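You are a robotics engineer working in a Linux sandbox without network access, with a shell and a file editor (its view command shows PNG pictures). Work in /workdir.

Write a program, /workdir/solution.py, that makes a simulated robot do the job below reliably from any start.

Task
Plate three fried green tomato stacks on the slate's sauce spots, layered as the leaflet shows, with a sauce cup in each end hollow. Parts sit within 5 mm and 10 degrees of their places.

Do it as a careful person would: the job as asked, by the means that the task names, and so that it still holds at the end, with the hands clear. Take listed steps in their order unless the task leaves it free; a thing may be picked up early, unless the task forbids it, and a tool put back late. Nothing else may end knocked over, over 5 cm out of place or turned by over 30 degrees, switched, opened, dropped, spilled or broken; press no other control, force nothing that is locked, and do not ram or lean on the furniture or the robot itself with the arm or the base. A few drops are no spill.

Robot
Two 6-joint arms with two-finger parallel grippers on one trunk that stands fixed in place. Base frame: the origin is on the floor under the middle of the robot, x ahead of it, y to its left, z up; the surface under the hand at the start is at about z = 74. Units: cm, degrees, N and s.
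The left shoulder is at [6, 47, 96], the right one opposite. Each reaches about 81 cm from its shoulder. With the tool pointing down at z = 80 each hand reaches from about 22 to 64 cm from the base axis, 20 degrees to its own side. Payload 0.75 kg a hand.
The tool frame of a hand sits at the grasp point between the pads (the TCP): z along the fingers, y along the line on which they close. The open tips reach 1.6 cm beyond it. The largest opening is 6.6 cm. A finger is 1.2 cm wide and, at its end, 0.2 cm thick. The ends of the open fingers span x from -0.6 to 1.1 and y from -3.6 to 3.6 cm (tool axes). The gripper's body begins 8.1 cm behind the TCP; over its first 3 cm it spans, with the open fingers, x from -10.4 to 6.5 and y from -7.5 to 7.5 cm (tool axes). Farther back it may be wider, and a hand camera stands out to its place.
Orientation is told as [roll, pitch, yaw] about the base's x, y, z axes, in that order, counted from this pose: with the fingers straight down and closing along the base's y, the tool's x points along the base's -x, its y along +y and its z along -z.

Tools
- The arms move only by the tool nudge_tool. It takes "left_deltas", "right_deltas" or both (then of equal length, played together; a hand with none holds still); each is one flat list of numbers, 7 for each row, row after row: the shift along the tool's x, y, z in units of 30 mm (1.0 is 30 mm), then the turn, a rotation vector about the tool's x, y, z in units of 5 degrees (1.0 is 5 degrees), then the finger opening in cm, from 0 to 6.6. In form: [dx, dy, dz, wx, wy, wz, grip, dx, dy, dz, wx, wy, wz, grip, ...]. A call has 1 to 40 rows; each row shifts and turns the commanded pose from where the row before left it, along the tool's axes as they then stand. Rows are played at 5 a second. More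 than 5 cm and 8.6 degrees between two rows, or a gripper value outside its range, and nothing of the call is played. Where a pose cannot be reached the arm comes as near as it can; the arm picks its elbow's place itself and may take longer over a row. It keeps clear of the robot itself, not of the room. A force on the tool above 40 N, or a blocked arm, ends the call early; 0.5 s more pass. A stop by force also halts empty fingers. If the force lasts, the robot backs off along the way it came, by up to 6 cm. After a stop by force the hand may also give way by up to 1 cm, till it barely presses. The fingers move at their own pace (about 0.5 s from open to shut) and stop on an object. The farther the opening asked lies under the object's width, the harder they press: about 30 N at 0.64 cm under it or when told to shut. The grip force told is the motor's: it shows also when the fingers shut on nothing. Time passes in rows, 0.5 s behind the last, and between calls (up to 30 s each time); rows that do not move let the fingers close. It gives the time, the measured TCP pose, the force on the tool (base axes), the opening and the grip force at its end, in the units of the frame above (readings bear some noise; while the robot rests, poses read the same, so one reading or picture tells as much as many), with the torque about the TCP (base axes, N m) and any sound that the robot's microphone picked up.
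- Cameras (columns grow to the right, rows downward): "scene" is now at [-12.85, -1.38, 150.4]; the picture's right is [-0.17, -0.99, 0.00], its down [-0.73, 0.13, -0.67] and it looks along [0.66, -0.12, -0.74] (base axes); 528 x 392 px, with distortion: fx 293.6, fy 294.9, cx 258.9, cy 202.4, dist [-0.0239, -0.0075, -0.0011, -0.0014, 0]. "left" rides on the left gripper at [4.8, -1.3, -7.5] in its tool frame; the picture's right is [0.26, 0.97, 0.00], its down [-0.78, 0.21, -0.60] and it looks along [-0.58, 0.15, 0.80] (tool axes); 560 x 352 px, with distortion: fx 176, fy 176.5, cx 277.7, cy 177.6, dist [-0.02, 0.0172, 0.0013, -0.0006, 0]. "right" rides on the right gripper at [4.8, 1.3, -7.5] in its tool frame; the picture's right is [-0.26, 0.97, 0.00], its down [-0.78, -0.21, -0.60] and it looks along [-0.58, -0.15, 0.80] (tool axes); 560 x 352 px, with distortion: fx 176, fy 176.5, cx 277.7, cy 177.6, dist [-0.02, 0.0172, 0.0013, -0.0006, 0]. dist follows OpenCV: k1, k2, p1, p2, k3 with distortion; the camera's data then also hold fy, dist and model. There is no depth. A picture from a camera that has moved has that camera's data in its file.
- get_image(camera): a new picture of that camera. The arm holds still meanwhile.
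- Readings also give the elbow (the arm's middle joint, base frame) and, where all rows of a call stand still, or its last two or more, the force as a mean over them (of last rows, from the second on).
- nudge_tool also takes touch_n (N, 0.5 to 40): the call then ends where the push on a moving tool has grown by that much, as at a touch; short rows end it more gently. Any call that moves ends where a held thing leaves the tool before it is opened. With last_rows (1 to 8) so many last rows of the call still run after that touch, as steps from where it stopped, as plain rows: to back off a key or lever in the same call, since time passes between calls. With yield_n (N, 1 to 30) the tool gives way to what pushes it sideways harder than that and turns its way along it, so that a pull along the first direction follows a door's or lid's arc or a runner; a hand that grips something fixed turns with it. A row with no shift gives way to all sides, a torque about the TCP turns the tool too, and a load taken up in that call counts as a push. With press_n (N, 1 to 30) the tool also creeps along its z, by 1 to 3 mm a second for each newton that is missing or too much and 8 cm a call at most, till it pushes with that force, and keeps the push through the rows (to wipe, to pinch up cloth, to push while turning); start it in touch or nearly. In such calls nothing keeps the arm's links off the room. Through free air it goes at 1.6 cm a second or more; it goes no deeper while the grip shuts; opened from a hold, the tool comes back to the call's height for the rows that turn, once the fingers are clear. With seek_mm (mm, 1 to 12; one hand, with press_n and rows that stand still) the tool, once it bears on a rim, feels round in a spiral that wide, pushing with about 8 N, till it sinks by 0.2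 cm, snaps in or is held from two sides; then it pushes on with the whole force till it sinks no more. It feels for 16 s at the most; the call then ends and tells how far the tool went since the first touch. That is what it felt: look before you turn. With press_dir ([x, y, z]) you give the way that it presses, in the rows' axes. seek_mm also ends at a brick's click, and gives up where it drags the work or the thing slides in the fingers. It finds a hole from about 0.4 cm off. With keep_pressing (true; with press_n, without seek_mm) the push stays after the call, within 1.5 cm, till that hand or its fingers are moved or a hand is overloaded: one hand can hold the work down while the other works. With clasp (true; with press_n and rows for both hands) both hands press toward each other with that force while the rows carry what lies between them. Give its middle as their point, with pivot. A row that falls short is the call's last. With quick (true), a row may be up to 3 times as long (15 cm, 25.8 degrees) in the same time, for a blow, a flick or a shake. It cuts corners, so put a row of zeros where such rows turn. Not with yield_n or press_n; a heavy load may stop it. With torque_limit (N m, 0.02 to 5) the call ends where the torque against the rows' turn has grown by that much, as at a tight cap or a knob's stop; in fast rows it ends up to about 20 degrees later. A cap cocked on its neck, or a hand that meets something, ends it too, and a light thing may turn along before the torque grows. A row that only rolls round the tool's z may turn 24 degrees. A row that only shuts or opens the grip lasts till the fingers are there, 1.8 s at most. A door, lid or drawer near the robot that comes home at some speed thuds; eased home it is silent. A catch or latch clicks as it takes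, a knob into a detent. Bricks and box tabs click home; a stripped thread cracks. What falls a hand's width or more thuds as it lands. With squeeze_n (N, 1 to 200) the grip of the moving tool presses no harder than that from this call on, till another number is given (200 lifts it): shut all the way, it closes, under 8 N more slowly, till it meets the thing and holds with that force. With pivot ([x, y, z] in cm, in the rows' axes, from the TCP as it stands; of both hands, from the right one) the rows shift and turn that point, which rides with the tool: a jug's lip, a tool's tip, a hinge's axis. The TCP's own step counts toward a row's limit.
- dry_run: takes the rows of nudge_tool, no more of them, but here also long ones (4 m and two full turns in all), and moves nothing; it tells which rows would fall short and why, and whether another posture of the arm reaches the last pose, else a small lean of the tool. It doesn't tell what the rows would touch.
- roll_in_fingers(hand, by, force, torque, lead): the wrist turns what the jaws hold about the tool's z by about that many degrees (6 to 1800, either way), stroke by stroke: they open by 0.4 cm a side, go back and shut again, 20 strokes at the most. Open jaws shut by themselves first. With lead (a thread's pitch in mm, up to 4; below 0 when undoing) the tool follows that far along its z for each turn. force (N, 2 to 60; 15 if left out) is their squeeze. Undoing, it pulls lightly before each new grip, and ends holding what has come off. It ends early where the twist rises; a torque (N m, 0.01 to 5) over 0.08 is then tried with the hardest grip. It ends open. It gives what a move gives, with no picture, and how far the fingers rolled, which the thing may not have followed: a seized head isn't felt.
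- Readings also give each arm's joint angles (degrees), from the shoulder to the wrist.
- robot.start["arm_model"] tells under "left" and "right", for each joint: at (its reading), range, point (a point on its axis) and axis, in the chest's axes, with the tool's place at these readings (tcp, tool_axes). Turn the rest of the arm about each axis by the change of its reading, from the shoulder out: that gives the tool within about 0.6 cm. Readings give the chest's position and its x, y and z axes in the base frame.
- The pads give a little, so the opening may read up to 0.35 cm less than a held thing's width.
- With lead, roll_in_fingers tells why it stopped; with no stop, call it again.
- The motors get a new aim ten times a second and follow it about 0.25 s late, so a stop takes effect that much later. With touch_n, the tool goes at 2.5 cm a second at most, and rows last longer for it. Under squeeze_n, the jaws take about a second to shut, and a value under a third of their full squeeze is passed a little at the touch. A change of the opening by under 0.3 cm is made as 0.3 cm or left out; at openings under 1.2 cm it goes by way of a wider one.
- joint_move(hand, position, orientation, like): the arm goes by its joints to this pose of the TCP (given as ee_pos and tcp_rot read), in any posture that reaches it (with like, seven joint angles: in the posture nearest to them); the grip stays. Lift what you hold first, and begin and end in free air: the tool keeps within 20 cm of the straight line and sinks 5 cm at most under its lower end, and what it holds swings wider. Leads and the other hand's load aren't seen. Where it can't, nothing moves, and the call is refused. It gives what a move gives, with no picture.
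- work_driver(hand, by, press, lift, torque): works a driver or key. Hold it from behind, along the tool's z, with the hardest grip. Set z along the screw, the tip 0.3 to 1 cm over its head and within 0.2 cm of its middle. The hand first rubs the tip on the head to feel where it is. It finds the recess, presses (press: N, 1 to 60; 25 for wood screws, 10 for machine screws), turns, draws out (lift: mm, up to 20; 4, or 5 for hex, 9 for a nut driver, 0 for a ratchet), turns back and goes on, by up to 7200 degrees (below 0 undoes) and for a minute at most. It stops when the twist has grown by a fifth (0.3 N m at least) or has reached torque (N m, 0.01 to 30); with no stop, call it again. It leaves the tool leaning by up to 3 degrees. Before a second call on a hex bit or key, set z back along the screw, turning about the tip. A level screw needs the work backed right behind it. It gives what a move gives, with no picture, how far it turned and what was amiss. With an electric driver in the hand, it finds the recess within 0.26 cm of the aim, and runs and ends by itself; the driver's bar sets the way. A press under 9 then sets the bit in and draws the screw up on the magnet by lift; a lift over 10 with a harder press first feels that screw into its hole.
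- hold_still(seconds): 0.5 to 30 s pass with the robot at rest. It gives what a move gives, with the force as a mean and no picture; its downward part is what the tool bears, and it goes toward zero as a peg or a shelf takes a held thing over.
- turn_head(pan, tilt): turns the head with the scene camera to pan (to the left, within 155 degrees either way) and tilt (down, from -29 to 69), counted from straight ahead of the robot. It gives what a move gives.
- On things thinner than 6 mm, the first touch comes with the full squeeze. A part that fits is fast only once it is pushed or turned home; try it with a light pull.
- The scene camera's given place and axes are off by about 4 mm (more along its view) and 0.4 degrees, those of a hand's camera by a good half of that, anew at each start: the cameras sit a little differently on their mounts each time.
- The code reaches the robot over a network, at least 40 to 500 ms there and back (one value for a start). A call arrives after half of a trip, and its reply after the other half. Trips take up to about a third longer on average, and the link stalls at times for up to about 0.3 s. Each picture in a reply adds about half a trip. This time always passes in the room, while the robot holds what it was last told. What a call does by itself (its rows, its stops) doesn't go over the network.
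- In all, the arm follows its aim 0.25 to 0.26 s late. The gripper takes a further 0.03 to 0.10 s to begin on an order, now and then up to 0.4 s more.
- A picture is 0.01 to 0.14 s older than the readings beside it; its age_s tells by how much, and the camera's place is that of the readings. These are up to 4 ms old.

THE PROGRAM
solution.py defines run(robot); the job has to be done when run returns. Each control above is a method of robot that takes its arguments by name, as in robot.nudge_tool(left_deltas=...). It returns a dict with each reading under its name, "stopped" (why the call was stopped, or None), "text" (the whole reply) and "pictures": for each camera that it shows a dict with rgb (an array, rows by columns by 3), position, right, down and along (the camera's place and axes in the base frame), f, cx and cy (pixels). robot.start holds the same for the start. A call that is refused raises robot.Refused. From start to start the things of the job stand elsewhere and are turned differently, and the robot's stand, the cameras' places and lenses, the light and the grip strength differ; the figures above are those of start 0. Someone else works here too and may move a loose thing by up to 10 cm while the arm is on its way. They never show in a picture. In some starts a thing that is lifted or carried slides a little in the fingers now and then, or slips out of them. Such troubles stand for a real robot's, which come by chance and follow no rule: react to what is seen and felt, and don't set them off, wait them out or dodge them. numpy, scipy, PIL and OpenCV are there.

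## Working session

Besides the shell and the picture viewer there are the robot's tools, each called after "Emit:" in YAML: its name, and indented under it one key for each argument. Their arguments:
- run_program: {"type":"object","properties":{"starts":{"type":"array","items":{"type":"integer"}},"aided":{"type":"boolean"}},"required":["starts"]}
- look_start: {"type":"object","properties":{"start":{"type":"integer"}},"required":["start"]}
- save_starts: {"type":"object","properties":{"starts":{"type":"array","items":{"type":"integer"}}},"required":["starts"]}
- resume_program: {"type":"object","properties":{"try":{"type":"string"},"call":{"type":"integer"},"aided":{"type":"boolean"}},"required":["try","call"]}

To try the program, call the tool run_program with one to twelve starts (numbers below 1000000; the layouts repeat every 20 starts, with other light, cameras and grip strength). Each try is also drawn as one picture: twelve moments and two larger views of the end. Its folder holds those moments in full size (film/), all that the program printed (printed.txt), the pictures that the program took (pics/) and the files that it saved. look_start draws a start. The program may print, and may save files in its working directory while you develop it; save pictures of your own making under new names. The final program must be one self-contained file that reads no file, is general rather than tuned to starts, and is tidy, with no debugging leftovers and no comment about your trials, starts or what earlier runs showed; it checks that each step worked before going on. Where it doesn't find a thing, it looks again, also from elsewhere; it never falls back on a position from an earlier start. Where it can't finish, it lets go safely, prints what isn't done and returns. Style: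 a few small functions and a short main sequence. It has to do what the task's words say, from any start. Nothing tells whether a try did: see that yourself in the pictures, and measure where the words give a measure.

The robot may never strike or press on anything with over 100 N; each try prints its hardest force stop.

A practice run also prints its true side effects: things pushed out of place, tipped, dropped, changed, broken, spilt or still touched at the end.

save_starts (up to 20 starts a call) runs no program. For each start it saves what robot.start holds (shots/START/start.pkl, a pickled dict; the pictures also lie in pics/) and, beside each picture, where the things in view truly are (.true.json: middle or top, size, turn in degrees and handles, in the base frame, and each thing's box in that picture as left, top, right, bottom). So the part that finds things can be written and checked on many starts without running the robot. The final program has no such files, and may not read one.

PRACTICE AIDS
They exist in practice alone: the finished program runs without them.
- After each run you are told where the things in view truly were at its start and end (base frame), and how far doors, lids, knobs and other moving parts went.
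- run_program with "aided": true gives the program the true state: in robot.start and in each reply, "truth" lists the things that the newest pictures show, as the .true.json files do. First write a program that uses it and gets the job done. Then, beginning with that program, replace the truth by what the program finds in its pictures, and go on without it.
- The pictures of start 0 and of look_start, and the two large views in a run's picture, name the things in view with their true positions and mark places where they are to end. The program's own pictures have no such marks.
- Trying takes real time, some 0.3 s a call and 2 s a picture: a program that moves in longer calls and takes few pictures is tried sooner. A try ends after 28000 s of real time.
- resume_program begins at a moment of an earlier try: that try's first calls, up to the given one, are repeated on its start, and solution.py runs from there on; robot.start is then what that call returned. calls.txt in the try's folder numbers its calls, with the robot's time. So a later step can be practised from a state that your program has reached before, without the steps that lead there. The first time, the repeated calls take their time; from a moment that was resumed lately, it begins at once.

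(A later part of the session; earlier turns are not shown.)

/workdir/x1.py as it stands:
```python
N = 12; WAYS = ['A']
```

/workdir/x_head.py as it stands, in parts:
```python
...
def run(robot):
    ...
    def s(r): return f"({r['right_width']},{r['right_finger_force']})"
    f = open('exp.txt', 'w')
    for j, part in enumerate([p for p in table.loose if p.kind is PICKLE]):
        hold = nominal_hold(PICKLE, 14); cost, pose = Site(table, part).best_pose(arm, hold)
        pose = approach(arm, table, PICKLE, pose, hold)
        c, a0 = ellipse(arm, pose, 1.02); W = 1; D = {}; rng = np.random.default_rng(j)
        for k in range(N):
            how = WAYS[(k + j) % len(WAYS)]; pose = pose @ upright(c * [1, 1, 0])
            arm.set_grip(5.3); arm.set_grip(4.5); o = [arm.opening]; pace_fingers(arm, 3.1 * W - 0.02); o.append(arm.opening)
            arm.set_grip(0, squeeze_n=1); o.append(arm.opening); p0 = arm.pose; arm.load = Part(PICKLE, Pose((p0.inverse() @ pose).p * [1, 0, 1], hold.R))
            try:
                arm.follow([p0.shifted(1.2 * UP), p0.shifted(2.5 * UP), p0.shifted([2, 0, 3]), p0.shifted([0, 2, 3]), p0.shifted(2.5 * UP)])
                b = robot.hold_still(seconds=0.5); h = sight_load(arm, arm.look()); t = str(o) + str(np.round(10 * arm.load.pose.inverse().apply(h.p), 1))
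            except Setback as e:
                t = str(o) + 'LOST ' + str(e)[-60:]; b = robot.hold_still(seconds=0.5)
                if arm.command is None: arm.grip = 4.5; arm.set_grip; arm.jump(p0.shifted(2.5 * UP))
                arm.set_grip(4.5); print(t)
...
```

```bash
cd /workdir && cat runs/035_start*/exp.txt
```

```text
0 0 A W 1.000 dent 0.2 [4.5, 4.5, 2.92][-0.4 -0.3 -0.6] (2.92,1.2)
0 1 A W 0.998 dent 0.9 [4.34, 4.34, 2.58][-0.9 -0.4 -0.6] (2.64,3.6)
0 2 A W 0.988 dent -0.3 [4.56, 4.64, 2.68][-0.3 -0.3 -0.6] (2.64,3.0)
0 3 A W 0.992 dent 1.2 [4.56, 4.66, 2.62][-0.5 -0.3 -0.4] (2.58,3.6)
0 4 A W 0.980 dent -0.3 [4.32, 4.32, 2.64][-0.6 -0.4 -0.4] (2.6,3.5)
0 5 A W 0.983 dent 1.9 [4.32, 4.32, 2.62][-1.2 -0.3 -0.8] (2.52,3.9)
0 6 A W 0.964 dent 1.4 [4.36, 4.56, 2.56][-0.4 -0.3 -0.7] (2.5,3.3)
0 7 A W 0.950 dent -0.5 [4.28, 4.16, 2.82][-0.5 -0.3 -0.6] (2.82,0.4)
0 8 A W 0.955 dent 0.6 [4.32, 4.2, 2.72][-0.2 -0.3 -0.7] (2.72,0.9)
0 9 A W 0.948 dent -0.1 [4.32, 4.52, 2.52][-0.6 -0.3 -0.7] (2.5,3.5)
0 10 A W 0.949 dent 1.1 [4.3, 4.18, 2.52][-0.5 -0.3 -0.6] (2.48,3.6)
0 11 A W 0.939 dent -0.0 [4.3, 4.16, 2.5][-0.6 -0.3 -0.8] (2.52,3.3)
1 0 A W 1.000 dent 0.4 [4.32, 4.32, 2.72][-0.1 -0.2 -0.3] (2.68,2.3)
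1 1 A W 0.996 dent -0.1 [4.28, 4.68, 2.76][ 0.2 -0.2  0.2] (2.64,3.5)
1 2 A W 0.997 dent 0.3 [4.56, 4.68, 2.66][-0.5 -0.3  0.1] (2.6,3.0)
1 3 A W 0.995 dent 1.1 [4.56, 4.66, 3.1][-0.7 -0.2 -0.4] (3.1,1.4)
1 4 A W 0.984 dent -0.6 [4.28, 4.28, 2.92][-0.4 -0.3 -0.5] (2.92,0.7)
1 5 A W 0.989 dent 0.2 [4.32, 4.32, 2.64][-0.4 -0.2 -0.6] (2.58,3.4)
1 6 A W 0.987 dent -0.3 [4.42, 4.62, 3.04][-0.3 -0.2 -0.7] (3.04,1.1)
1 7 A W 0.990 dent 1.1 [4.56, 4.64, 2.76][-1.  -0.2 -0.9] (2.72,2.2)
1 8 A W 0.979 dent -0.4 [4.32, 4.32, 2.88][-0.2 -0.3 -0.7] (2.88,0.9)
1 9 A W 0.983 dent 0.3 [4.56, 4.16, 2.9][ 0.1 -0.3  0.2] (2.9,0.5)
1 10 A W 0.980 dent 0.2 [4.4, 4.6, 3.04][-0.5 -0.3 -0.7] (2.7,2.5)
1 11 A W 0.978 dent 0.8 [4.38, 4.08, 3.0][-0.1 -0.2 -0.5] (2.56,3.3)
0 0 A W 1.000 dent 0.1 [4.51, 4.51, 2.93][-0.2 -0.2 -0.8] (2.93,1.0)
0 1 A W 0.999 dent 0.6 [4.32, 4.32, 2.66][-0.  -0.2 -0.2] (2.66,2.9)
0 2 A W 0.993 dent -0.0 [4.56, 4.68, 2.64][ 0.3 -0.2 -0.2] (2.66,3.2)
0 3 A W 0.994 dent 8.1 [4.56, 4.68, 2.66][ 0.1 -0.2 -0.3] (2.4,3.3)
0 4 A W 0.913 dent -0.0 [4.34, 4.06, 2.78][ 0.4 -0.1 -0.4] (2.78,1.3)
0 5 A W 0.914 dent 3.5 [4.56, 4.37, 2.42][-0.5 -0.2 -0.5] (2.33,3.5)
0 6 A W 0.879 dent -0.3 [4.32, 4.32, 2.57][ 0.7 -0.2 -0.1] (2.57,0.9)
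0 7 A W 0.882 dent -0.2 [4.56, 4.27, 2.62][ 1.3 -0.2 -0.1] (2.62,0.9)
0 8 A W 0.884 dent 0.6 [4.32, 4.32, 2.57][ 0.7 -0.1 -0.5] (2.35,3.0)
0 9 A W 0.879 dent -0.2 [4.34, 3.94, 2.59][ 0.2 -0.2 -0.4] (2.59,1.4)
0 10 A W 0.881 dent 0.2 [4.3, 4.3, 2.23][ 0.1 -0.2 -0.4] (2.33,3.2)
0 11 A W 0.879 dent -0.5 [4.42, 4.32, 2.57][ 0.6 -0.1 -0.4] (2.54,1.1)
1 0 A W 1.000 dent 0.4 [4.56, 4.66, 2.62][-0.3 -0.3  0.4] (2.64,3.7)
1 1 A W 0.996 dent -0.8 [4.32, 4.32, 3.07]LOST ng left the tool; the commanded pose is now the measured one (0.0,3.8)
1 2 A W 1.005 dent 0.7 [4.3, 4.7, 2.78][-0.1 -0.2 -0.1] (2.76,1.6)
1 3 A W 0.997 dent 0.1 [4.56, 4.68, 3.12][-0.3 -0.2 -0.2] (3.02,0.6)
1 4 A W 0.996 dent -0.5 [4.3, 4.3, 2.93][-0.5 -0.3  0.5] (2.93,0.8)
1 5 A W 1.001 dent 0.2 [4.34, 4.34, 3.07][-0.7 -0.  -0.9] (2.64,3.2)
1 6 A W 0.999 dent 0.3 [4.56, 4.66, 2.64][-0.2 -0.1 -0.3] (2.64,3.5)
1 7 A W 0.996 dent -0.1 [4.56, 4.66, 3.1][-0.4 -0.2 -0.3] (2.76,1.8)
1 8 A W 0.998 dent 0.1 [4.56, 4.66, 3.1][-0.5 -0.1 -0.3] (2.76,2.8)
1 9 A W 0.997 dent 3.1 [4.56, 4.66, 2.62][-0.4 -0.1 -0.2] (2.54,3.9)
1 10 A W 0.966 dent 0.2 [4.3, 4.58, 3.02][-0.  -0.1 -0.3] (3.02,1.1)
1 11 A W 0.965 dent -0.4 [4.32, 4.22, 2.88][-0.2 -0.3  0.1] (2.88,1.5)
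```

```bash
cd /workdir && sed -i 's/pace_fingers(arm, 3.1 \* W - 0.02)/pace_fingers(arm, 3.1 * W - 0.15)/' x_head.py && sed -i 's/N = 12/N = 14/' x1.py && cat src/[a-y]_*.py x_head.py x1.py > solution.py; python3 -m py_compile solution.py
```

```text
(no output)
```

Emit:
run_program:
  starts: [53,49]
  aided: true

```text
start 53: the program ran to its end; ended at 441 s after 320 calls; force stops 0; side effects: none; picture: runs/036_start53/film.png
truly, at the start (base frame, cm): slate platter middle [46.1, 9.5, 74.8], turned -90.0 degrees; fried green tomato middle [54.5, 47.8, 75.1], turned -93.0 degrees; mozzarella round middle [54.0, -18.3, 74.9], turned -43.0 degrees; red tomato slice middle [45.0, -24.5, 74.9], turned 4.0 degrees; fried green tomato middle [54.1, 38.8, 75.1], turned 48.0 degrees; pickle chip middle [38.2, -41.6, 74.5], turned -123.0 degrees; fried green tomato middle [47.9, 48.1, 75.1], turned 142.0 degrees; ham round middle [45.0, -18.3, 74.9], turned -168.0 degrees; pimento cheese round middle [54.0, -24.5, 74.9], turned -121.0 degrees; fried green tomato middle [47.5, 39.1, 75.1], turned -77.0 degrees; yellow cherry tomato half middle [52.1, -41.3, 74.9], turned 72.0 degrees; fried green tomato middle [41.3, 48.4, 75.1], turned 17.0 degrees; mozzarella round middle [36.0, -30.7, 74.9], turned 67.0 degrees; red tomato slice middle [36.0, -18.3, 74.9], turned 114.0 degrees; fried green tomato middle [40.9, 39.4, 75.1], turned 158.0 degrees; pickle chip middle [36.0, -24.5, 74.9], turned -152.0 degrees
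truly, at the end (base frame, cm): slate platter middle [46.1, 9.5, 74.8], turned -90.0 degrees; fried green tomato middle [54.5, 47.8, 75.1], turned -93.0 degrees; mozzarella round middle [54.0, -18.3, 74.9], turned -43.0 degrees; red tomato slice middle [45.0, -24.5, 74.9], turned 4.0 degrees; fried green tomato middle [54.1, 38.8, 75.1], turned 48.0 degrees; pickle chip middle [39.2, -43.1, 74.5], turned -126.0 degrees; fried green tomato middle [47.9, 48.1, 75.1], turned 142.0 degrees; ham round middle [45.0, -18.3, 74.9], turned -168.0 degrees; pimento cheese round middle [54.0, -24.5, 74.9], turned -121.0 degrees; fried green tomato middle [47.5, 39.1, 75.1], turned -77.0 degrees; yellow cherry tomato half middle [52.1, -41.3, 74.9], turned 72.0 degrees; fried green tomato middle [41.3, 48.4, 75.1], turned 17.0 degrees; mozzarella round middle [36.0, -30.7, 74.9], turned 67.0 degrees; red tomato slice middle [36.0, -18.3, 74.9], turned 114.0 degrees; fried green tomato middle [40.9, 39.4, 75.1], turned 158.0 degrees; pickle chip middle [36.3, -25.5, 74.9], turned -152.0 degrees
0 W 1.0 {'A': (14, -0.6, 0.5)}
1 W 1.0 {'A': (14, -0.0, 0.5)}

start 49: the program ran to its end; ended at 487 s after 331 calls; force stops 0; side effects: none; picture: runs/036_start49/film.png
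truly, at the start (base frame, cm): slate platter middle [45.0, 5.2, 74.8], turned -85.0 degrees; fried green tomato middle [50.0, 44.0, 75.1], turned -90.0 degrees; mozzarella round middle [49.1, -22.8, 74.9], turned -43.0 degrees; red tomato slice middle [40.2, -29.1, 74.9], turned 4.0 degrees; fried green tomato middle [50.0, 35.0, 75.1], turned 51.0 degrees; pickle chip middle [39.2, -47.2, 74.5], turned 141.0 degrees; fried green tomato middle [43.4, 44.0, 75.1], turned 145.0 degrees; ham round middle [40.1, -22.9, 74.9], turned -168.0 degrees; pimento cheese round middle [49.2, -29.0, 74.9], turned -121.0 degrees; fried green tomato middle [43.4, 35.0, 75.1], turned -74.0 degrees; yellow cherry tomato half middle [33.3, -45.7, 74.9], turned 61.0 degrees; fried green tomato middle [36.8, 44.0, 75.1], turned 20.0 degrees; mozzarella round middle [31.2, -35.4, 74.9], turned 67.0 degrees; red tomato slice middle [31.1, -23.0, 74.9], turned 114.0 degrees; fried green tomato middle [36.8, 35.0, 75.1], turned 161.0 degrees; pickle chip middle [31.2, -29.2, 74.9], turned -152.0 degrees
truly, at the end (base frame, cm): slate platter middle [45.0, 5.2, 74.8], turned -85.0 degrees; fried green tomato middle [50.0, 44.0, 75.1], turned -90.0 degrees; mozzarella round middle [49.1, -22.8, 74.9], turned -43.0 degrees; red tomato slice middle [40.2, -29.1, 74.9], turned 4.0 degrees; fried green tomato middle [50.0, 35.0, 75.1], turned 51.0 degrees; pickle chip middle [39.5, -48.1, 74.5], turned 137.0 degrees; fried green tomato middle [43.4, 44.0, 75.1], turned 145.0 degrees; ham round middle [40.1, -22.9, 74.9], turned -168.0 degrees; pimento cheese round middle [49.2, -29.0, 74.9], turned -121.0 degrees; fried green tomato middle [43.4, 35.0, 75.1], turned -74.0 degrees; yellow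 cherry tomato half middle [33.3, -45.7, 74.9], turned 61.0 degrees; fried green tomato middle [36.8, 44.0, 75.1], turned 20.0 degrees; mozzarella round middle [31.2, -35.9, 74.9], turned 70.0 degrees; red tomato slice middle [31.1, -23.0, 74.9], turned 114.0 degrees; fried green tomato middle [36.8, 35.0, 75.1], turned 161.0 degrees; pickle chip middle [32.7, -31.2, 74.9], turned -150.0 degrees
[4.28, 4.18, 3.0]LOST ng left the tool; the commanded pose is now the measured one
0 W 1.0 {'A': (14, 0.2, 0.8)}
1 W 0.98 {'A': (14, 1.9, 1.7)}
```

```bash
cd /workdir && cat runs/036_start*/exp.txt | sed 's/\[[- 0-9.]*\] (/ (/'
```

```text
0 0 A W 1.000 dent 0.3 [4.5, 4.5, 2.92] (2.92,1.0)
0 1 A W 0.997 dent -0.4 [4.42, 4.52, 2.96] (2.96,1.1)
0 2 A W 1.001 dent -0.0 [4.56, 4.56, 2.98] (2.98,0.6)
0 3 A W 1.001 dent 0.2 [4.28, 4.18, 3.0] (3.0,0.3)
0 4 A W 1.000 dent -0.0 [4.28, 4.18, 3.0]LOST ng left the tool; the commanded pose is now the measured one (0.0,7.6)
0 5 A W 1.000 dent -0.2 [4.58, 4.18, 2.92] (2.92,1.0)
0 6 A W 1.002 dent 0.1 [4.32, 4.52, 2.94] (2.94,1.4)
0 7 A W 1.000 dent -0.3 [4.36, 4.56, 2.96] (2.96,0.2)
0 8 A W 1.003 dent 0.5 [4.56, 4.56, 2.98] (2.98,0.8)
0 9 A W 0.999 dent 0.3 [4.3, 4.08, 2.8] (2.82,0.9)
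0 10 A W 0.996 dent -0.5 [4.32, 4.22, 2.96] (2.96,0.3)
0 11 A W 1.000 dent 0.8 [4.36, 4.56, 2.72] (2.72,2.7)
0 12 A W 0.992 dent -0.7 [4.32, 4.22, 2.96] (2.96,1.0)
0 13 A W 0.999 dent 0.1 [4.36, 4.24, 2.96] (2.96,0.3)
1 0 A W 1.000 dent -0.1 [4.56, 4.56, 3.0] (3.0,0.8)
1 1 A W 1.001 dent 0.3 [4.4, 4.52, 2.94] (2.94,0.3)
1 2 A W 0.998 dent 0.2 [4.34, 4.24, 2.96] (2.96,1.0)
1 3 A W 0.996 dent -0.1 [4.56, 4.56, 3.0] (3.0,1.1)
1 4 A W 0.997 dent -0.2 [4.3, 4.52, 2.94] (2.94,0.8)
1 5 A W 0.999 dent -0.2 [4.34, 4.56, 2.98] (2.98,0.6)
1 6 A W 1.001 dent -0.3 [4.3, 4.2, 2.92] (2.92,1.0)
1 7 A W 1.004 dent 0.1 [4.32, 4.22, 2.96] (2.96,0.6)
1 8 A W 1.003 dent 0.2 [4.56, 4.56, 2.98] (2.98,0.7)
1 9 A W 1.000 dent -0.2 [4.38, 4.18, 2.92] (2.92,0.7)
1 10 A W 1.003 dent 0.5 [4.32, 4.52, 2.96] (2.96,1.0)
1 11 A W 0.998 dent 1.7 [4.56, 4.56, 2.48] (2.58,3.7)
1 12 A W 0.981 dent -0.3 [4.28, 4.48, 2.92] (2.92,0.8)
1 13 A W 0.985 dent 0.3 [4.28, 4.18, 2.92] (2.92,0.9)
0 0 A W 1.000 dent -0.1 [4.51, 4.51, 2.93] (2.93,1.2)
0 1 A W 1.001 dent -0.1 [4.32, 4.54, 2.95] (2.95,1.1)
0 2 A W 1.001 dent 0.1 [4.56, 4.56, 2.98] (2.98,1.0)
0 3 A W 1.000 dent -0.3 [4.58, 4.18, 2.9] (2.9,1.1)
0 4 A W 1.003 dent -0.1 [4.3, 4.2, 2.93] (2.93,0.5)
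0 5 A W 1.004 dent 0.1 [4.32, 4.54, 2.98] (2.95,1.0)
0 6 A W 1.003 dent 0.2 [4.56, 4.56, 3.0] (3.0,1.2)
0 7 A W 1.001 dent -0.3 [4.3, 4.2, 2.93] (2.93,0.7)
0 8 A W 1.004 dent 0.2 [4.32, 4.22, 2.95] (2.95,0.4)
0 9 A W 1.002 dent 0.5 [4.56, 4.56, 2.98] (2.98,0.6)
0 10 A W 0.997 dent -0.6 [4.56, 4.56, 2.98] (2.98,0.9)
0 11 A W 1.003 dent -0.1 [4.56, 4.56, 3.0] (3.0,0.6)
0 12 A W 1.004 dent -0.2 [4.32, 4.2, 2.95] (2.93,1.1)
0 13 A W 1.006 dent 0.1 [4.34, 4.56, 2.98] (2.98,0.8)
1 0 A W 1.000 dent 0.3 [4.58, 4.27, 2.74] (2.69,2.5)
1 1 A W 0.997 dent -0.1 [4.39, 4.49, 2.93] (2.93,1.0)
1 2 A W 0.997 dent -0.2 [4.42, 4.51, 2.95] (2.95,0.9)
1 3 A W 1.000 dent 0.2 [4.56, 4.56, 2.98] (2.98,0.5)
1 4 A W 0.998 dent 0.1 [4.58, 4.18, 2.9] (2.9,0.7)
1 5 A W 0.997 dent -0.1 [4.32, 4.54, 2.95] (2.95,0.5)
1 6 A W 0.997 dent -0.2 [4.34, 4.56, 2.98] (2.98,1.0)
1 7 A W 1.000 dent -0.1 [4.56, 4.56, 3.0] (3.0,1.2)
1 8 A W 1.001 dent 0.2 [4.3, 4.2, 2.93] (2.93,1.2)
1 9 A W 0.999 dent 0.0 [4.32, 4.54, 2.98] (2.98,1.4)
1 10 A W 0.999 dent -0.4 [4.56, 4.56, 3.0] (3.0,1.1)
1 11 A W 1.002 dent 0.1 [4.3, 4.2, 2.93] (2.93,1.0)
1 12 A W 1.001 dent -0.3 [4.32, 4.51, 2.93] (2.93,1.0)
1 13 A W 1.004 dent 0.5 [4.34, 4.06, 2.64] (2.64,3.5)
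```

```bash
cd /workdir && cat src/f_work.py
```

```text
# ---------------------------------------------------------------- sighting with the hand cameras

def sight_slate(arm, table, view, tops, span=1.5, yaws=(0,)):
    """Correct the hand's pose by where its camera sees the slate, with piles of these heights."""
    whole, pivot = slate_shape(tops), table.slate.inverse().apply(arm.pose.p)

    def shape(eye):
        points, tangents, weights = whole(eye)
        return points, tangents, weights * (norm(points - eye) < 32)

    starts = [(score, [*shift, *yaw * UP]) for yaw in np.radians(yaws) for score, shift in
              search(view, shape, turned(table.slate, pivot, yaw * UP), lattice((span, span, 0), 0.25), 2.0)]
    seen, support = fit(view, shape, table.slate, pivot, (1, 1, 0.6, 2, 2, 4), (10, 8, 6, 4, 3, 2, 2), max(starts)[1])
    if support < 0.75:
        raise Setback("the slate is not where it was")
    arm.correct(table.slate @ seen.inverse() @ arm.pose)
    view.camera = arm.pose @ arm.mount


def colour_match(view, kind, pose, shifts):
    """For each shift of a part, how well its top shows the right colour; some of it may be under a sheen."""
    face = kind.radius * np.vstack([0.35 * circle(8), 0.65 * circle(8)]) + 0.95 * kind.height * UP
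    pixels = view.within(pose).project(face + shifts[:, None])
    return np.sort(colour_shares(sample(view.rgb, pixels), view.wood, 0.8)[kind.colour])[:, 6:].mean(1)


def unrest(kind, pose, ground):
    """How far a part would sink into the least height of the ground, or float over its greatest."""
    foot = pose.apply(kind.foot * circle(12))
    foot = foot[np.argsort(foot[:, 2])]
    least, greatest = (heights[cell_of(foot)] - foot[:, 2] for heights in ground)
    return max(least.max() - 0.3, 0) + max(-greatest[:6].max() - 0.6, -greatest[6:].max() - 0.6, 0)


def sight_part(view, kind, guess, spread, squash=1.0, ground=None):
    """A part's pose as a hand camera sees it, within three distances and two tilts of a guess.

    With maps of the ground, only poses that rest on it count.
    """
    shape, top, step = part_shape(kind, squash), kind.height * UP, 0.15 if spread[0] < 4 else 0.3
    across, least_match = lattice((*spread[:2], 0), step), 0.6 * (spread[0] > 1)
    across = across[colour_match(view, kind, guess, across) >= least_match / 3]
    rays = top + across - view.within(guess).camera.p
    shifts = (across + lattice(spread[2:3], step)[:, None] * rays / abs(rays[:, 2:])).reshape(-1, 3)
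    if ground:
        bases = guess.apply(shifts)
        least, greatest = (heights[cell_of(bases)] - bases[:, 2] for heights in ground)
        shifts = shifts[(least < 0.6) & (greatest > -2)]
    starts, options = [], []
    for tilt in np.radians(lattice((*spread[3:], 0), 15)) if len(shifts) else ():
        found = search(view, shape, turned(guess, top, tilt), shifts @ turn(tilt), 10 * step, 4)
        starts += [(score - 0.1 * norm(tilt), [*turn(tilt) @ shift, *tilt]) for score, shift in found]
    for start in [start for _, start in sorted(starts)[::-1][:12]] + [np.zeros(6)] * (not ground):
        pose, support = fit(view, shape, guess, top, (*spread, 0.01), (4, 3, 2, 2, 2), start)
        support -= 0.1 + 0.3 * unrest(kind, pose, ground) if ground else 0
        if support > 0.55 and colour_match(view, kind, pose, ORIGIN[None])[0] >= least_match:
            options.append((support - 0.08 * norm(guess.inverse().apply(pose.p) / spread[:3]) - 0.003 * tilt_of(pose), pose))
    if not options:
        raise Setback(f"the {kind.name} is not where it was expected")
    return max(options, key=itemgetter(0))[1]


def sight_lying(view, kind, guess, span, depth):
    """The pose of a part that lies free; one that looks nearly level is level."""
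    slack = 20 if kind in CUPS or tilt_of(guess) > 1 else 1.5
    return levelled(kind, sight_part(view, kind, guess, (span, span, depth, slack, slack)))


def levelled(kind, pose):
    if 2 * kind.radius * np.radians(tilt_of(pose)) > 0.6:
        return pose
    return Pose(pose.apply(kind.height * UP) - kind.height * UP, swing(pose.R[:, 2], UP) @ pose.R)


def sight_load(arm, view):
    """Check that the part is still held and mask it. Returns how it now sits in the fingers.

    The outline tells little of the distance from the camera, so that is drawn toward what it was at the grip.
    """
    kind, gripped = arm.load.kind, arm.pose @ arm.load.pose
    if arm.opening < 1.4 * kind.radius:
        raise Setback(f"the {kind.name} is not in the fingers")
    squash = 1 if kind in CUPS else min((arm.opening + 0.08) / (2 * kind.radius), 1)
    seen = sight_part(view, kind, gripped, (0.9, 0.1, 0.6, 1, 3), squash)
    view.cover(seen.apply(part_corners(kind)))
    ray = unit(seen.apply(kind.height * UP) - view.camera.p)
    away = mismatch(seen, gripped, kind.height * UP)[:3] @ ray
    return arm.pose.inverse() @ seen.shifted(-np.clip(0.5 * away, -0.15, 0.15) * ray)


def overlook(arms, table, point):
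    """Bring the hand that does it best over a point, to look at it from above."""
    site = Site(table, Part(FRIED, upright(point + 8 * UP)))
    holds = [nominal_hold(FRIED, lean) for lean in LEANS[1:]]
    _, pose, arm, hold = min(((*site.best_pose(arm, hold), arm, hold) for arm in arms for hold in holds), key=itemgetter(0))
    if pose is None:
        raise Setback("no hand gets there for a look")
    arm.follow(route(arm, table, pose @ hold.inverse(), 4))
    return arm


def calibrate(arm, table):
    """Find how the hand lies off its readings and how its camera sees colours, over the slate's nearer end."""
    overlook([arm], table, min((table.seat(place) for place in (1, 3)), key=lambda p: norm(p - arm.shoulder)))
    view = arm.look()
    sight_slate(arm, table, view, table.tops(), 3, range(-9, 10, 3))
    wood = table.bare & (from_above(view, view.clear, TABLE) > 0.9) & (norm((GRID - view.camera.p)[..., :2]) < 28)
    arm.wood = SHADE * wood_colour(from_above(view, view.rgb, TABLE)[wood])
    park(arm, table)


def hunt(arms, table, kind, point):
    """Search with a hand camera round a point for a part that may lie on anything, at any tilt.

    Returns a list with the part, which then stands in the map too, or an empty one.
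    """
    least = ndimage.minimum_filter(table.heights(table.loose), 5) + 99 * (table.relief > TABLE + 2)
    ground, near = (least, ndimage.maximum_filter(table.heights(), 5)), least[(distance_from([point]) < 8) & (least < TABLE + 9)]
    low, high, tilt = near.min() - 0.5, near.max() + 1.8, 1 if kind is CHERRY else 45
    guess = upright(np.r_[point[:2], (low + high) / 2])
    arm = overlook(arms, table, guess.p + 3 * UP)
    try:
        pose = levelled(kind, sight_part(arm.look(), kind, guess, (8, 8, (high - low) / 2, tilt, tilt), ground=ground))
    except Setback:
        table.empty_spots.append(Part(kind, guess))
        return []
    finally:
        park(arm, table)
    table.loose = [part for part in table.loose if part.kind is not kind or norm((part.pose.p - pose.p)[:2]) > 2.5]
    table.loose.append(Part(kind, pose))
    return table.loose[-1:]


# ---------------------------------------------------------------- taking and placing

LET_GO = 0.1  # Height over its seat at which a part is released.


def park(arm, table):
    """Take the empty hand to its own side, out of the head camera's view."""
    rest = upright(arm.shoulder * [5, 1.2, 1]) @ nominal_hold(FRIED, 0).inverse()
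    if norm(arm.pose.p - rest.p) > 4 or arm.command is None:
        if arm.command is not None:
            arm.follow(route(arm, table, rest, 3))
        arm.jump(rest)


def pace_fingers(arm, width):
    """Set the opening so that a closing stroke ends right at this width, which keeps further strokes shallow."""
    for strokes in (5, 4, 5, 4):
        if abs((arm.opening - width) / STROKE - round((arm.opening - width) / STROKE)) > 0.12:
            arm.set_grip(width + strokes * STROKE)


def pick(arm, table, kind, pose, hold):
    """Close in on a part by sight, grip it gently and lift it."""
    def hand_over(height):
        return pose @ upright(height * UP) @ hold.inverse()

    clear = kind.height - kind.tips
    arm.grip = open_for(kind)
    arm.follow(route(arm, table, hand_over(clear + 4), 3))
    if kind is PICKLE:
        pace_fingers(arm, 2 * kind.radius - 0.02)
    pose = sight_lying(arm.look(), kind, pose, 2.5, 0.6)
    for _ in range(3):
        arm.go(hand_over(clear + 0.8))
        pose = sight_lying(arm.look(), kind, pose, 0.9, 0.3)
        if norm(hand_over(clear + 0.8).p - arm.pose.p) < 0.9:
            break
    arm.trim(hand_over(clear + 0.5), hold.p, 0.15, 0.3, 0.6)
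    arm.go(hand_over(0.1), 0.7)
    arm.trim(hand_over(0), hold.p, 0.2, 0.15, 0.2, 2)
    held = arm.pose.inverse() @ pose
    if norm(held.p - hold.p) > 0.6 * clear:
        raise Setback(f"the fingers do not get round the {kind.name}")
    arm.load = Part(kind, Pose(held.p * [1, 0, 1], hold.R))
    arm.set_grip(0, squeeze_n=kind.squeeze)
    arm.go(arm.pose.shifted((clear + 1.5) * UP))
    sight_load(arm, arm.look())


def let_go(arm):
    kind, arm.load = arm.load.kind, None
    arm.set_grip(open_for(kind))
    arm.go(arm.pose.shifted((kind.height - kind.tips + 1.5) * UP))


def set_down(arm, table, seat):
    """Lay the held part on a free spot of the table."""
    kind, hold = arm.load
    arm.follow(route(arm, table, seat.shifted(2 * UP) @ hold.inverse(), 1.8))
    goal = seat.shifted(LET_GO * UP) @ hold.inverse()
    arm.go(goal, 0.7)
    arm.trim(goal, hold.p, 0.8, 0.3, 0.1, 2)
    let_go(arm)
    table.relays.append(seat.p)
    table.last_seen[kind] = [part.pose.p for part in table.loose if part.kind is kind] + [seat.p]


def put(arm, table, seat):
    """Carry the held part over its seat on the slate, lower it by sight and let go."""
    arm.follow(route(arm, table, seat.shifted(2.2 * UP) @ arm.load.pose.inverse(), 1.8))
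    for slack in np.linspace(0.13, 0.3, 8):
        view = arm.look()
        hold = sight_load(arm, view)
        sight_slate(arm, table, view, table.tops())
        goal, miss = seat.shifted(LET_GO * UP) @ hold.inverse(), arm.pose.apply(hold.p) - seat.p
        if norm(miss[:2]) < slack and miss[2] < LET_GO + slack:
            return let_go(arm)
        if norm(miss[:2]) > 0.6 or miss[2] > 1.3:
            arm.go(goal.shifted(0.6 * UP))
        else:
            arm.trim(goal.shifted(0.35 * UP), hold.p, 0.7 * slack, 0.25, 0.5)
            arm.trim(goal, hold.p, 0.8 * slack, 0.15, 0.12, 3)
    raise Setback(f"the {arm.load.kind.name} does not get to its place")


def check(arm, table, kind, seat, place):
    """The pose of the part just placed."""
    view = arm.look()
    sight_slate(arm, table, view, table.tops() + kind.height * np.eye(len(PLACES))[place])
    return sight_lying(view, kind, seat, 0.9, 0.15)


def carry_out(move, table):
    """Move a part; on the slate, take it up again till it sits well."""
    arm, kind, pose = move.arm, move.part.kind, move.grip
    table.loose = [part for part in table.loose if part is not move.part]
    for tolerance in (0.27, 0.33, 0.4):
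        pick(arm, table, kind, pose, move.hold)
        table.lost = Part(kind, move.seat)
        if move.place is None:
            return set_down(arm, table, move.seat)
        put(arm, table, move.seat)
        pose = check(arm, table, kind, move.seat, move.place)
        miss = pose.p - move.seat.p
        if norm(miss[:2]) < tolerance and miss[2] < tolerance / 2 and tilt_of(pose) < 1:
            return table.piles[move.place].append(kind)
    raise Setback(f"the {kind.name} does not stay in its place")


def set_aside(arm, table):
    """Free a hand that still holds a part after a setback."""
    seats = [spot.best_pose(arm, arm.load.pose) for spot in free_spots(table, table.lost, [arm])]
    cost, seat = min(seats + [(np.inf, None)], key=itemgetter(0))
    if cost == np.inf:
        raise Setback(f"there is no room to lay the {arm.load.kind.name} down")
    set_down(arm, table, seat)
    table.lost = Part(table.lost.kind, seat)


def withdraw(arm, table):
    """From wherever a step left the hand: up, rid of what it holds, and out of the way."""
    if arm.load:
        table.lost = Part(arm.load.kind, arm.pose @ arm.load.pose)
    above = arm.pose.shifted([max(29 - arm.pose.p[0], 0), 0, 2.5])
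    if arm.load or above.p[2] < 92:
        rise = arm.jump if arm.command is None else arm.go
        rise(above)
    if arm.load:
        arm.set_grip(0)
        if arm.opening > 0.5:
            set_aside(arm, table)
    arm.load, arm.grip = None, WIDEST
    park(arm, table)


def next_place(table):
    """The place to fill next: within the leaflet's current step, the one farthest from the supply."""
    todo = [item for item in next(filter(None, table.steps_left())) if not table.lost or item[1] is table.lost.kind]
    side = 1 if todo[0][1] in (FRIED, *CUPS) else -1
    return min(todo, key=lambda item: side * table.seat(item[0])[1])


def find(arms, table, kind, place):
    """The parts of a kind to choose from: one that went astray first, then those on the map.

    Where a grip has failed, a hand camera has a closer look.
    """
    def failures(part):
        return sum(norm((part.pose.p - grip.p)[:2]) < 2.5 for grip in table.failed_grips)

    mapped = [part for part in table.loose if part.kind is kind]
    mapped = [part for part in mapped if part.pose.p[2] > TABLE + 1] or mapped
    parts = [part for part in hunt(arms, table, kind, table.lost.pose.p) if failures(part) < 3] if table.lost else []
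    table.lost = parts[0] if parts else None
    parts = parts or [part for part in mapped if not failures(part)]
    for spot in [*(part.pose.p for part in mapped), table.seat(place), *table.last_seen.get(kind, [])[::400],
                 *table.slate.apply(PLACES[1:4])]:
        parts = parts or hunt(arms, table, kind, spot)
    if not parts:
        raise Setback(f"no {kind.name} is to be found")
    return parts


def advance(table, arms):
    """Look at the table and take the job one move further."""
    table.look()
    for arm in arms:
        if arm.wood is None:
            calibrate(arm, table)
    place, kind = next_place(table)
    move = plan(table, arms, find(arms, table, kind, place), place)
    try:
        carry_out(move, table)
    except Setback:
        table.failed_grips.append(move.grip)
        raise
    table.lost, table.failed_grips = None, []


def run(robot):
    table, arms = Table(robot), [Arm(robot, "left"), Arm(robot, "right")]
    robot.turn_head(pan=0, tilt=50)
    fruitless = 0
    while fruitless < 15:
        missing = table.missing()
        try:
            for arm in arms:
                withdraw(arm, table)
            if not missing or fruitless >= 12:
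                break
            advance(table, arms)
        except (Setback, robot.Refused) as setback:
            print("Setback:", setback)
        fruitless = fruitless + 1 if table.missing() == missing else 0
    print("Not done:" if table.missing() else "Done.", *(f"{kind.name} at place {place};" for place, kind in table.missing()))
```

```bash
cd /workdir && cat src/a_base.py src/d_arm.py
```

```text
"""Plate three fried green tomato stacks and two sauce cups on the slate.

The head camera maps the table; the hand cameras guide each grip and each placing by fitting the
known outlines of the parts and of the slate. Lengths are in cm, in the robot's base frame.
"""
from collections import namedtuple
from copy import copy
from itertools import product
from operator import itemgetter

import cv2
import numpy as np
from scipy import ndimage
from scipy.optimize import linear_sum_assignment
from scipy.spatial import cKDTree
from scipy.spatial.transform import Rotation

ORIGIN, UP = np.zeros(3), np.array([0.0, 0.0, 1.0])
TABLE = 74.0
SHOULDERS = {"left": np.array([6, 47.0, 96]), "right": np.array([6, -47.0, 96])}

# ---------------------------------------------------------------- the things of the job

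# foot: radius at the base. core: radius of a ring that shows on the top. tips: how far over the base
# the fingertips grip. squeeze: N; the touch passes it, so it is least for what dents most easily.
Kind = namedtuple("Kind", "name radius height foot core tips squeeze colour")
FRIED = Kind("fried tomato", 2.77, 1.36, 2.71, 0, 0.3, 2, "fried")
MOZZARELLA = Kind("mozzarella", 2.46, 1.1, 2.45, 0, 0.25, 2, "white")
HAM = Kind("ham", 2.56, 1.1, 2.48, 0, 0.25, 2, "ham")
TOMATO = Kind("red tomato", 2.67, 1.1, 2.59, 0, 0.25, 1.5, "red")
PIMENTO = Kind("pimento cheese", 2.46, 1.08, 2.35, 0, 0.25, 2, "orange")
PICKLE = Kind("pickle", 1.55, 1.0, 1.49, 1.21, 0.22, 1, "pickle")
CHERRY = Kind("cherry tomato half", 1.45, 1.74, 1.45, 0, 0.2, 2, "yellow")
PINK_CUP = Kind("pink sauce cup", 2.82, 3.3, 2.42, 2.53, 1.4, 5, "pink")
WHITE_CUP = Kind("white sauce cup", 2.82, 3.3, 2.42, 2.53, 1.4, 5, "white")
CUPS = (PINK_CUP, WHITE_CUP)
SAUCE_DEPTH = 0.3

# The leaflet's steps. Places are counted along the slate from its herb end: 0 and 4 are the
# hollows, 1 to 3 the sauce spots.
RECIPE = [
    {1: FRIED, 2: FRIED, 3: FRIED},
    {1: MOZZARELLA, 2: HAM, 3: MOZZARELLA},
    {1: TOMATO, 2: PIMENTO, 3: TOMATO},
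    {1: FRIED, 2: FRIED, 3: FRIED},
    {1: PICKLE, 2: CHERRY, 3: PICKLE},
    {0: PINK_CUP, 4: WHITE_CUP},
]

# The slate, in its own frame: x along it, away from the herbs, z up from the table.
SLATE_HALF = np.array([22.0, 6.8])
SLATE_TOP = 1.5
PLACES = np.array([[-17.8, 0, 1.15], [-9.5, 0, 1.56], [0, 0, 1.56], [9.5, 0, 1.56], [17.8, 0, 1.15]])
HOLLOW_RADIUS = 2.6
HERBS = np.array([-16.5, -5.0, SLATE_TOP])
TRAY_FLOOR, TRAY_RIM = 0.37, 1.5

# Colours as logarithms of red/green, blue/green and green, each less that of the table's wood.
TINTS = {
    "wood": (0, 0, 0), "blue": (-0.58, 0.68, -0.23), "teal": (-0.69, 0.45, 0.26),
    "slate": (-0.29, 0.49, -0.62), "spot": (0.03, 0.1, 0.24), "herb": (-0.77, -0.11, -0.04),
    "fried": (0.03, -0.27, 0.01), "white": (-0.29, 0.42, 0.52), "ham": (0.13, 0.44, 0.08),
    "red": (0.8, 0.16, -0.7), "orange": (0.24, -0.25, 0.04), "pickle": (-0.36, -0.21, 0.25),
    "yellow": (-0.08, -0.55, 0.28), "pink": (0.09, 0.22, 0.12),
}
SHADE = 0.78  # A part under a hand gets this share of the light that the table round it gets.
GLOSSY = ("red", "orange", "pickle", "yellow")


class Setback(Exception):
    """A step did not work out; the job goes on from a fresh look at the table."""


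# ---------------------------------------------------------------- geometry

class Pose(namedtuple("Pose", "p R")):
    """A position and a rotation matrix."""

    def __matmul__(self, other):
        return Pose(self.apply(other.p), self.R @ other.R)

    def apply(self, points):
        return points @ self.R.T + self.p

    def inverse(self):
        return Pose(-self.p @ self.R, self.R.T)

    def shifted(self, by):
        return Pose(self.p + by, self.R)


def norm(v):
    return np.linalg.norm(v, axis=-1)


def unit(v):
    return v / (norm(v)[..., None] + 1e-12)


def turn(vector):
    return Rotation.from_rotvec(vector).as_matrix()


def turn_vector(R):
    return Rotation.from_matrix(R).as_rotvec()


def about(axis, degrees):
    return turn(np.eye(3)[axis] * np.radians(degrees))


def swing(start, end):
    """The least rotation that takes one direction to another."""
    cross = np.cross(start, end)
    return turn(unit(cross) * np.arctan2(norm(cross), start @ end))


def upright(base, yaw=0):
    return Pose(np.array(base, float), about(2, yaw))


def turned(pose, pivot, vector):
    """A pose turned about a point, both given in its own frame."""
    return pose @ Pose(pivot, turn(vector)) @ upright(-pivot)


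def tilt_of(pose):
    return np.degrees(np.arccos(min(pose.R[2, 2], 1)))


def mismatch(goal, pose, point):
    """The shift of a point and the turn that take a pose to the goal."""
    return np.r_[goal.apply(point) - pose.apply(point), turn_vector(goal.R @ pose.R.T)]


def circle(count):
    angle = np.linspace(0, 2 * np.pi, count, endpoint=False)
    return np.c_[np.cos(angle), np.sin(angle), np.zeros(count)]


def lattice(spans, step):
    """All points of a grid that reaches so far to either side along each axis."""
    ticks = [np.arange(-round(span / step), round(span / step) + 1) * step for span in spans]
    return np.stack(np.meshgrid(*ticks), -1).reshape(-1, len(spans))


# ---------------------------------------------------------------- the arms

UPPER_ARM, FOREARM, HAND = 30.594, 30.0, 19.97
REACH, BODY_FRONT = 57.5, 19.5
HAND_BULGES = np.array([[5.5, 0, -12.3], [5.5, 0, -6], [1, 0, 0], *product([1.2], (-7.5, 7.5), (-4, -12))])
FINGERS_DOWN = np.diag([-1.0, 1.0, -1.0])
FLANGE = np.array([[0, 0, 1.0], [0, 1, 0], [-1, 0, 0]])
WIDEST = 6.6
STROKE = 0.317  # Under a squeeze limit the fingers close in such strokes, at times one or two too many.
ERROR_SPREAD = np.array([1, 1, 1, 2, 2, 2, 0.5, 0.5, 0.2])


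def blend(start, end, share):
    return Pose(start.p + share * (end.p - start.p), turn(share * turn_vector(end.R @ start.R.T)) @ start.R)


def between(start, end, step, degrees=7.5):
    """Even steps from one pose to another, the first left out."""
    gap = mismatch(end, start, ORIGIN)
    count = int(max(norm(gap[:3]) / step, np.degrees(norm(gap[3:])) / degrees)) + 1
    return [blend(start, end, share) for share in np.arange(1, count + 1) / count]


class Arm:
    """One arm, steered joint by joint so that the joints' friction can be allowed for.

    The readings are off by errors of the joints' zeros and by a shift, which the hand camera finds.
    """

    def __init__(self, robot, name):
        self.robot, self.name, self.shoulder = robot, name, SHOULDERS[name]
        self.errors, self.doubt = np.zeros(9), np.diag(ERROR_SPREAD ** 2)
        self.friction = np.array([[0.17, 0.88, 0.4, 0.25, 0.4, 0.35], [-0.13, -0.35, -0.3, -0.25, -0.4, -0.35]])
        self.grip, self.load, self.command, self.mount, self.wood = WIDEST, None, None, None, None
        reading = self.note(robot.start)
        self.told_mount = reading.inverse() @ camera_pose(robot.start["pictures"][name])

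    def note(self, reply):
        R = Rotation.from_euler("xyz", reply[self.name + "_tcp_rot"], degrees=True).as_matrix()
        reading = Pose(np.array(reply[self.name + "_ee_pos"], float), R @ FINGERS_DOWN)
        self.angles = self.joints(reading)[0]
        self.opening, self.posture = reply[self.name + "_width"], reply[self.name + "_joint angles"]
        return reading

    def tool(self, angles):
        """The pose that is read at these joint angles."""
        upper = about(2, angles[0]) @ about(1, angles[1])
        fore = upper @ about(1, angles[2])
        hand = fore @ Rotation.from_euler("XYX", angles[3:], degrees=True).as_matrix()
        return Pose(self.shoulder + UPPER_ARM * upper[:, 0] + FOREARM * fore[:, 0] + HAND * hand[:, 0], hand @ FLANGE)

    def joints(self, reading):
        """The joint angles at which a pose is read, and the wrist's distance from the shoulder."""
        wrist = reading.p - HAND * reading.R[:, 2] - self.shoulder
        span = norm(wrist)
        bend = np.arccos(np.clip((span ** 2 - UPPER_ARM ** 2 - FOREARM ** 2) / (2 * UPPER_ARM * FOREARM), -1, 1))
        waist = np.arctan2(wrist[1], wrist[0])
        lift = -np.arcsin(wrist[2] / span) - np.arctan2(FOREARM * np.sin(bend), UPPER_ARM + FOREARM * np.cos(bend))
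        M = Rotation.from_euler("ZY", [waist, lift + bend]).as_matrix().T @ reading.R @ FLANGE.T
        return np.degrees([waist, lift, bend, np.arctan2(M[1, 0], -M[2, 0]), np.arccos(np.clip(M[0, 0], -1, 1)),
                           np.arctan2(M[0, 1], M[0, 2])]), span

    @property
    def pose(self):
        """The hand's true pose."""
        return self.tool(self.angles + self.errors[:6]).shifted(self.errors[6:])

    def solve(self, pose):
        return self.joints(pose.shifted(-self.errors[6:]))[0] - self.errors[:6]

    def jacobian(self, point):
        """How a point of the tool shifts and the tool turns with a degree of each joint."""
        angles = self.angles + self.errors[:6]
        return 10 * np.array([mismatch(self.tool(angles + 0.1 * e), self.tool(angles), point) for e in np.eye(6)]).T

    def correct(self, pose):
        """Bring the errors into line with a sighted pose of the hand (a Kalman step)."""
        self.doubt += np.diag(0.15 * ERROR_SPREAD) ** 2
        J = np.c_[self.jacobian(ORIGIN), np.eye(6, 3)]
        gain = self.doubt @ J.T @ np.linalg.inv(J @ self.doubt @ J.T + np.diag([1e-5] * 3 + [1e-6] * 3))
        self.doubt -= gain @ J @ self.doubt
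        for _ in range(2):
            self.errors += gain @ mismatch(pose, self.pose, ORIGIN)

    def strain(self, pose):
        """A cost for a pose: it grows toward full stretch, the robot's body and a straight or rolled wrist."""
        angles, span = self.joints(pose)
        room = min(REACH - span, pose.apply(HAND_BULGES)[:, 0].min() - BODY_FRONT)
        awkward = (angles[3] / 70) ** 2 + (angles[5] / 130) ** 4 + (max(35 - angles[4], 0) / 12) ** 2
        return awkward + max(1 - room, 0) ** 2 if room > -1.5 else np.inf

    def lag(self, angles):
        """Degrees by which each joint rests beyond its command, after turning back and after turning forward."""
        upper, fore = np.cos(np.radians([angles[1], angles[1] + angles[2]]))
        return self.friction + np.outer([1, 0.35], [0, 1.8 * upper + 0.75 * fore, 0.5 * fore, 0, 0, 0])

    def jump(self, pose):
        """Go to a pose by the joints, after which the commanded pose is known again."""
        target = self.solve(pose)
        command = target - np.choose(target > self.angles, self.lag(target))
        aim, self.command = self.tool(command), None
        angles = Rotation.from_matrix(aim.R @ FINGERS_DOWN).as_euler("xyz", degrees=True)
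        self.note(self.robot.joint_move(hand=self.name, position=aim.p.tolist(), orientation=angles.tolist(),
                                        like=list(self.posture)))
        self.command = command

    def play(self, commands, **options):
        """Run through these joint commands."""
        rows, at = [], self.tool(self.command)
        for command in commands:
            for pose in between(at, self.tool(command), 4.8, 8.4):
                step, at = at.inverse() @ pose, pose
                rows.append([*step.p / 3, *np.degrees(turn_vector(step.R)) / 5, self.grip])
        self.command = None
        for first in range(0, len(rows), 40):
            reply = self.robot.nudge_tool(**{self.name + "_deltas": np.ravel(rows[first:first + 40]).tolist()}, **options)
            self.note(reply)
            if reply["stopped"] or "out of reach" in reply["text"]:
                raise Setback(f"the {self.name} arm was stopped: {reply['stopped'] or 'out of reach'}")
        self.command = commands[-1]

    def drive(self, targets):
        """Take the joints through these angles, each command leading by the joint's lag.

        The last command lies midway between the lags, where friction holds the joints still.
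        """
        angles, commands = self.angles, [self.command]
        way, run_up = np.zeros(6, int), np.zeros(6)
        for target in targets:
            moving = abs(target - angles) > 0.05
            forward = np.where(moving, target > angles, way).astype(int)
            run_up = run_up * (forward == way) + moving * abs(target - angles)
            commands.append(np.where(moving, target - np.choose(forward, self.lag(target)), commands[-1]))
            way, angles = forward, np.where(moving, target, angles)
        self.play(commands[1:] + 3 * commands[-1:] + [angles - self.lag(angles).mean(0)])
        self.friction[way, range(6)] += 0.2 * (run_up > 0.5) * np.clip(self.angles - angles, -0.6, 0.6)

    def follow(self, poses):
        self.drive([self.solve(pose) for pose in poses])

    def go(self, pose, step=1.2):
        self.follow(between(self.pose, pose, step))

    def trim(self, goal, point, across, below, above, attempts=4):
        """Bring a point of the tool to where the goal pose has it, with the few joints that do it best."""
        weights = np.array([1, 1, 1, 3, 3, 1])
        for _ in range(attempts):
            miss = weights * mismatch(goal, self.pose, point)
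            if norm(miss[:2]) < across and -above < miss[2] < below:
                break
            J, options = weights[:, None] * self.jacobian(point), []
            for used in map(np.array, list(product((0, 1), repeat=6))[1:]):
                turns = np.linalg.lstsq(J * used, miss, rcond=None)[0] * used
                scatter = used * np.where(turns < 0, [0.2, 0.4, 0.25, 0.2, 0.2, 0.2], 0.2)
                options.append((norm(J @ turns - miss) ** 2 + norm(J[:3].T) ** 2 @ scatter ** 2, turns))
            self.drive([self.angles + min(options, key=lambda option: option[0])[1]])

    def set_grip(self, opening, **options):
        self.grip = float(min(opening, WIDEST))
        self.play(2 * [self.command], **options)

    def look(self):
        """A picture from the hand camera, placed by the hand's true pose, with the fingers masked."""
        picture = self.robot.get_image(camera=self.name)["pictures"][self.name]
        self.angles = self.joints(camera_pose(picture) @ self.told_mount.inverse())[0]
        if self.mount is None:
            mount, support = fit_mount(picture, self.told_mount, self.opening)
            if support < 0.7:
                raise Setback(f"the {self.name} camera does not show its fingers clearly")
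            self.mount = mount
        view = View(picture, self.pose @ self.mount)
        view.wood = self.wood
        for corners in both_fingers(np.vstack([FINGER_CORNERS, [[3, 9, -6], [-9, 9, -7]]]), self.opening):
            view.cover(self.pose.apply(corners))
        return view
```

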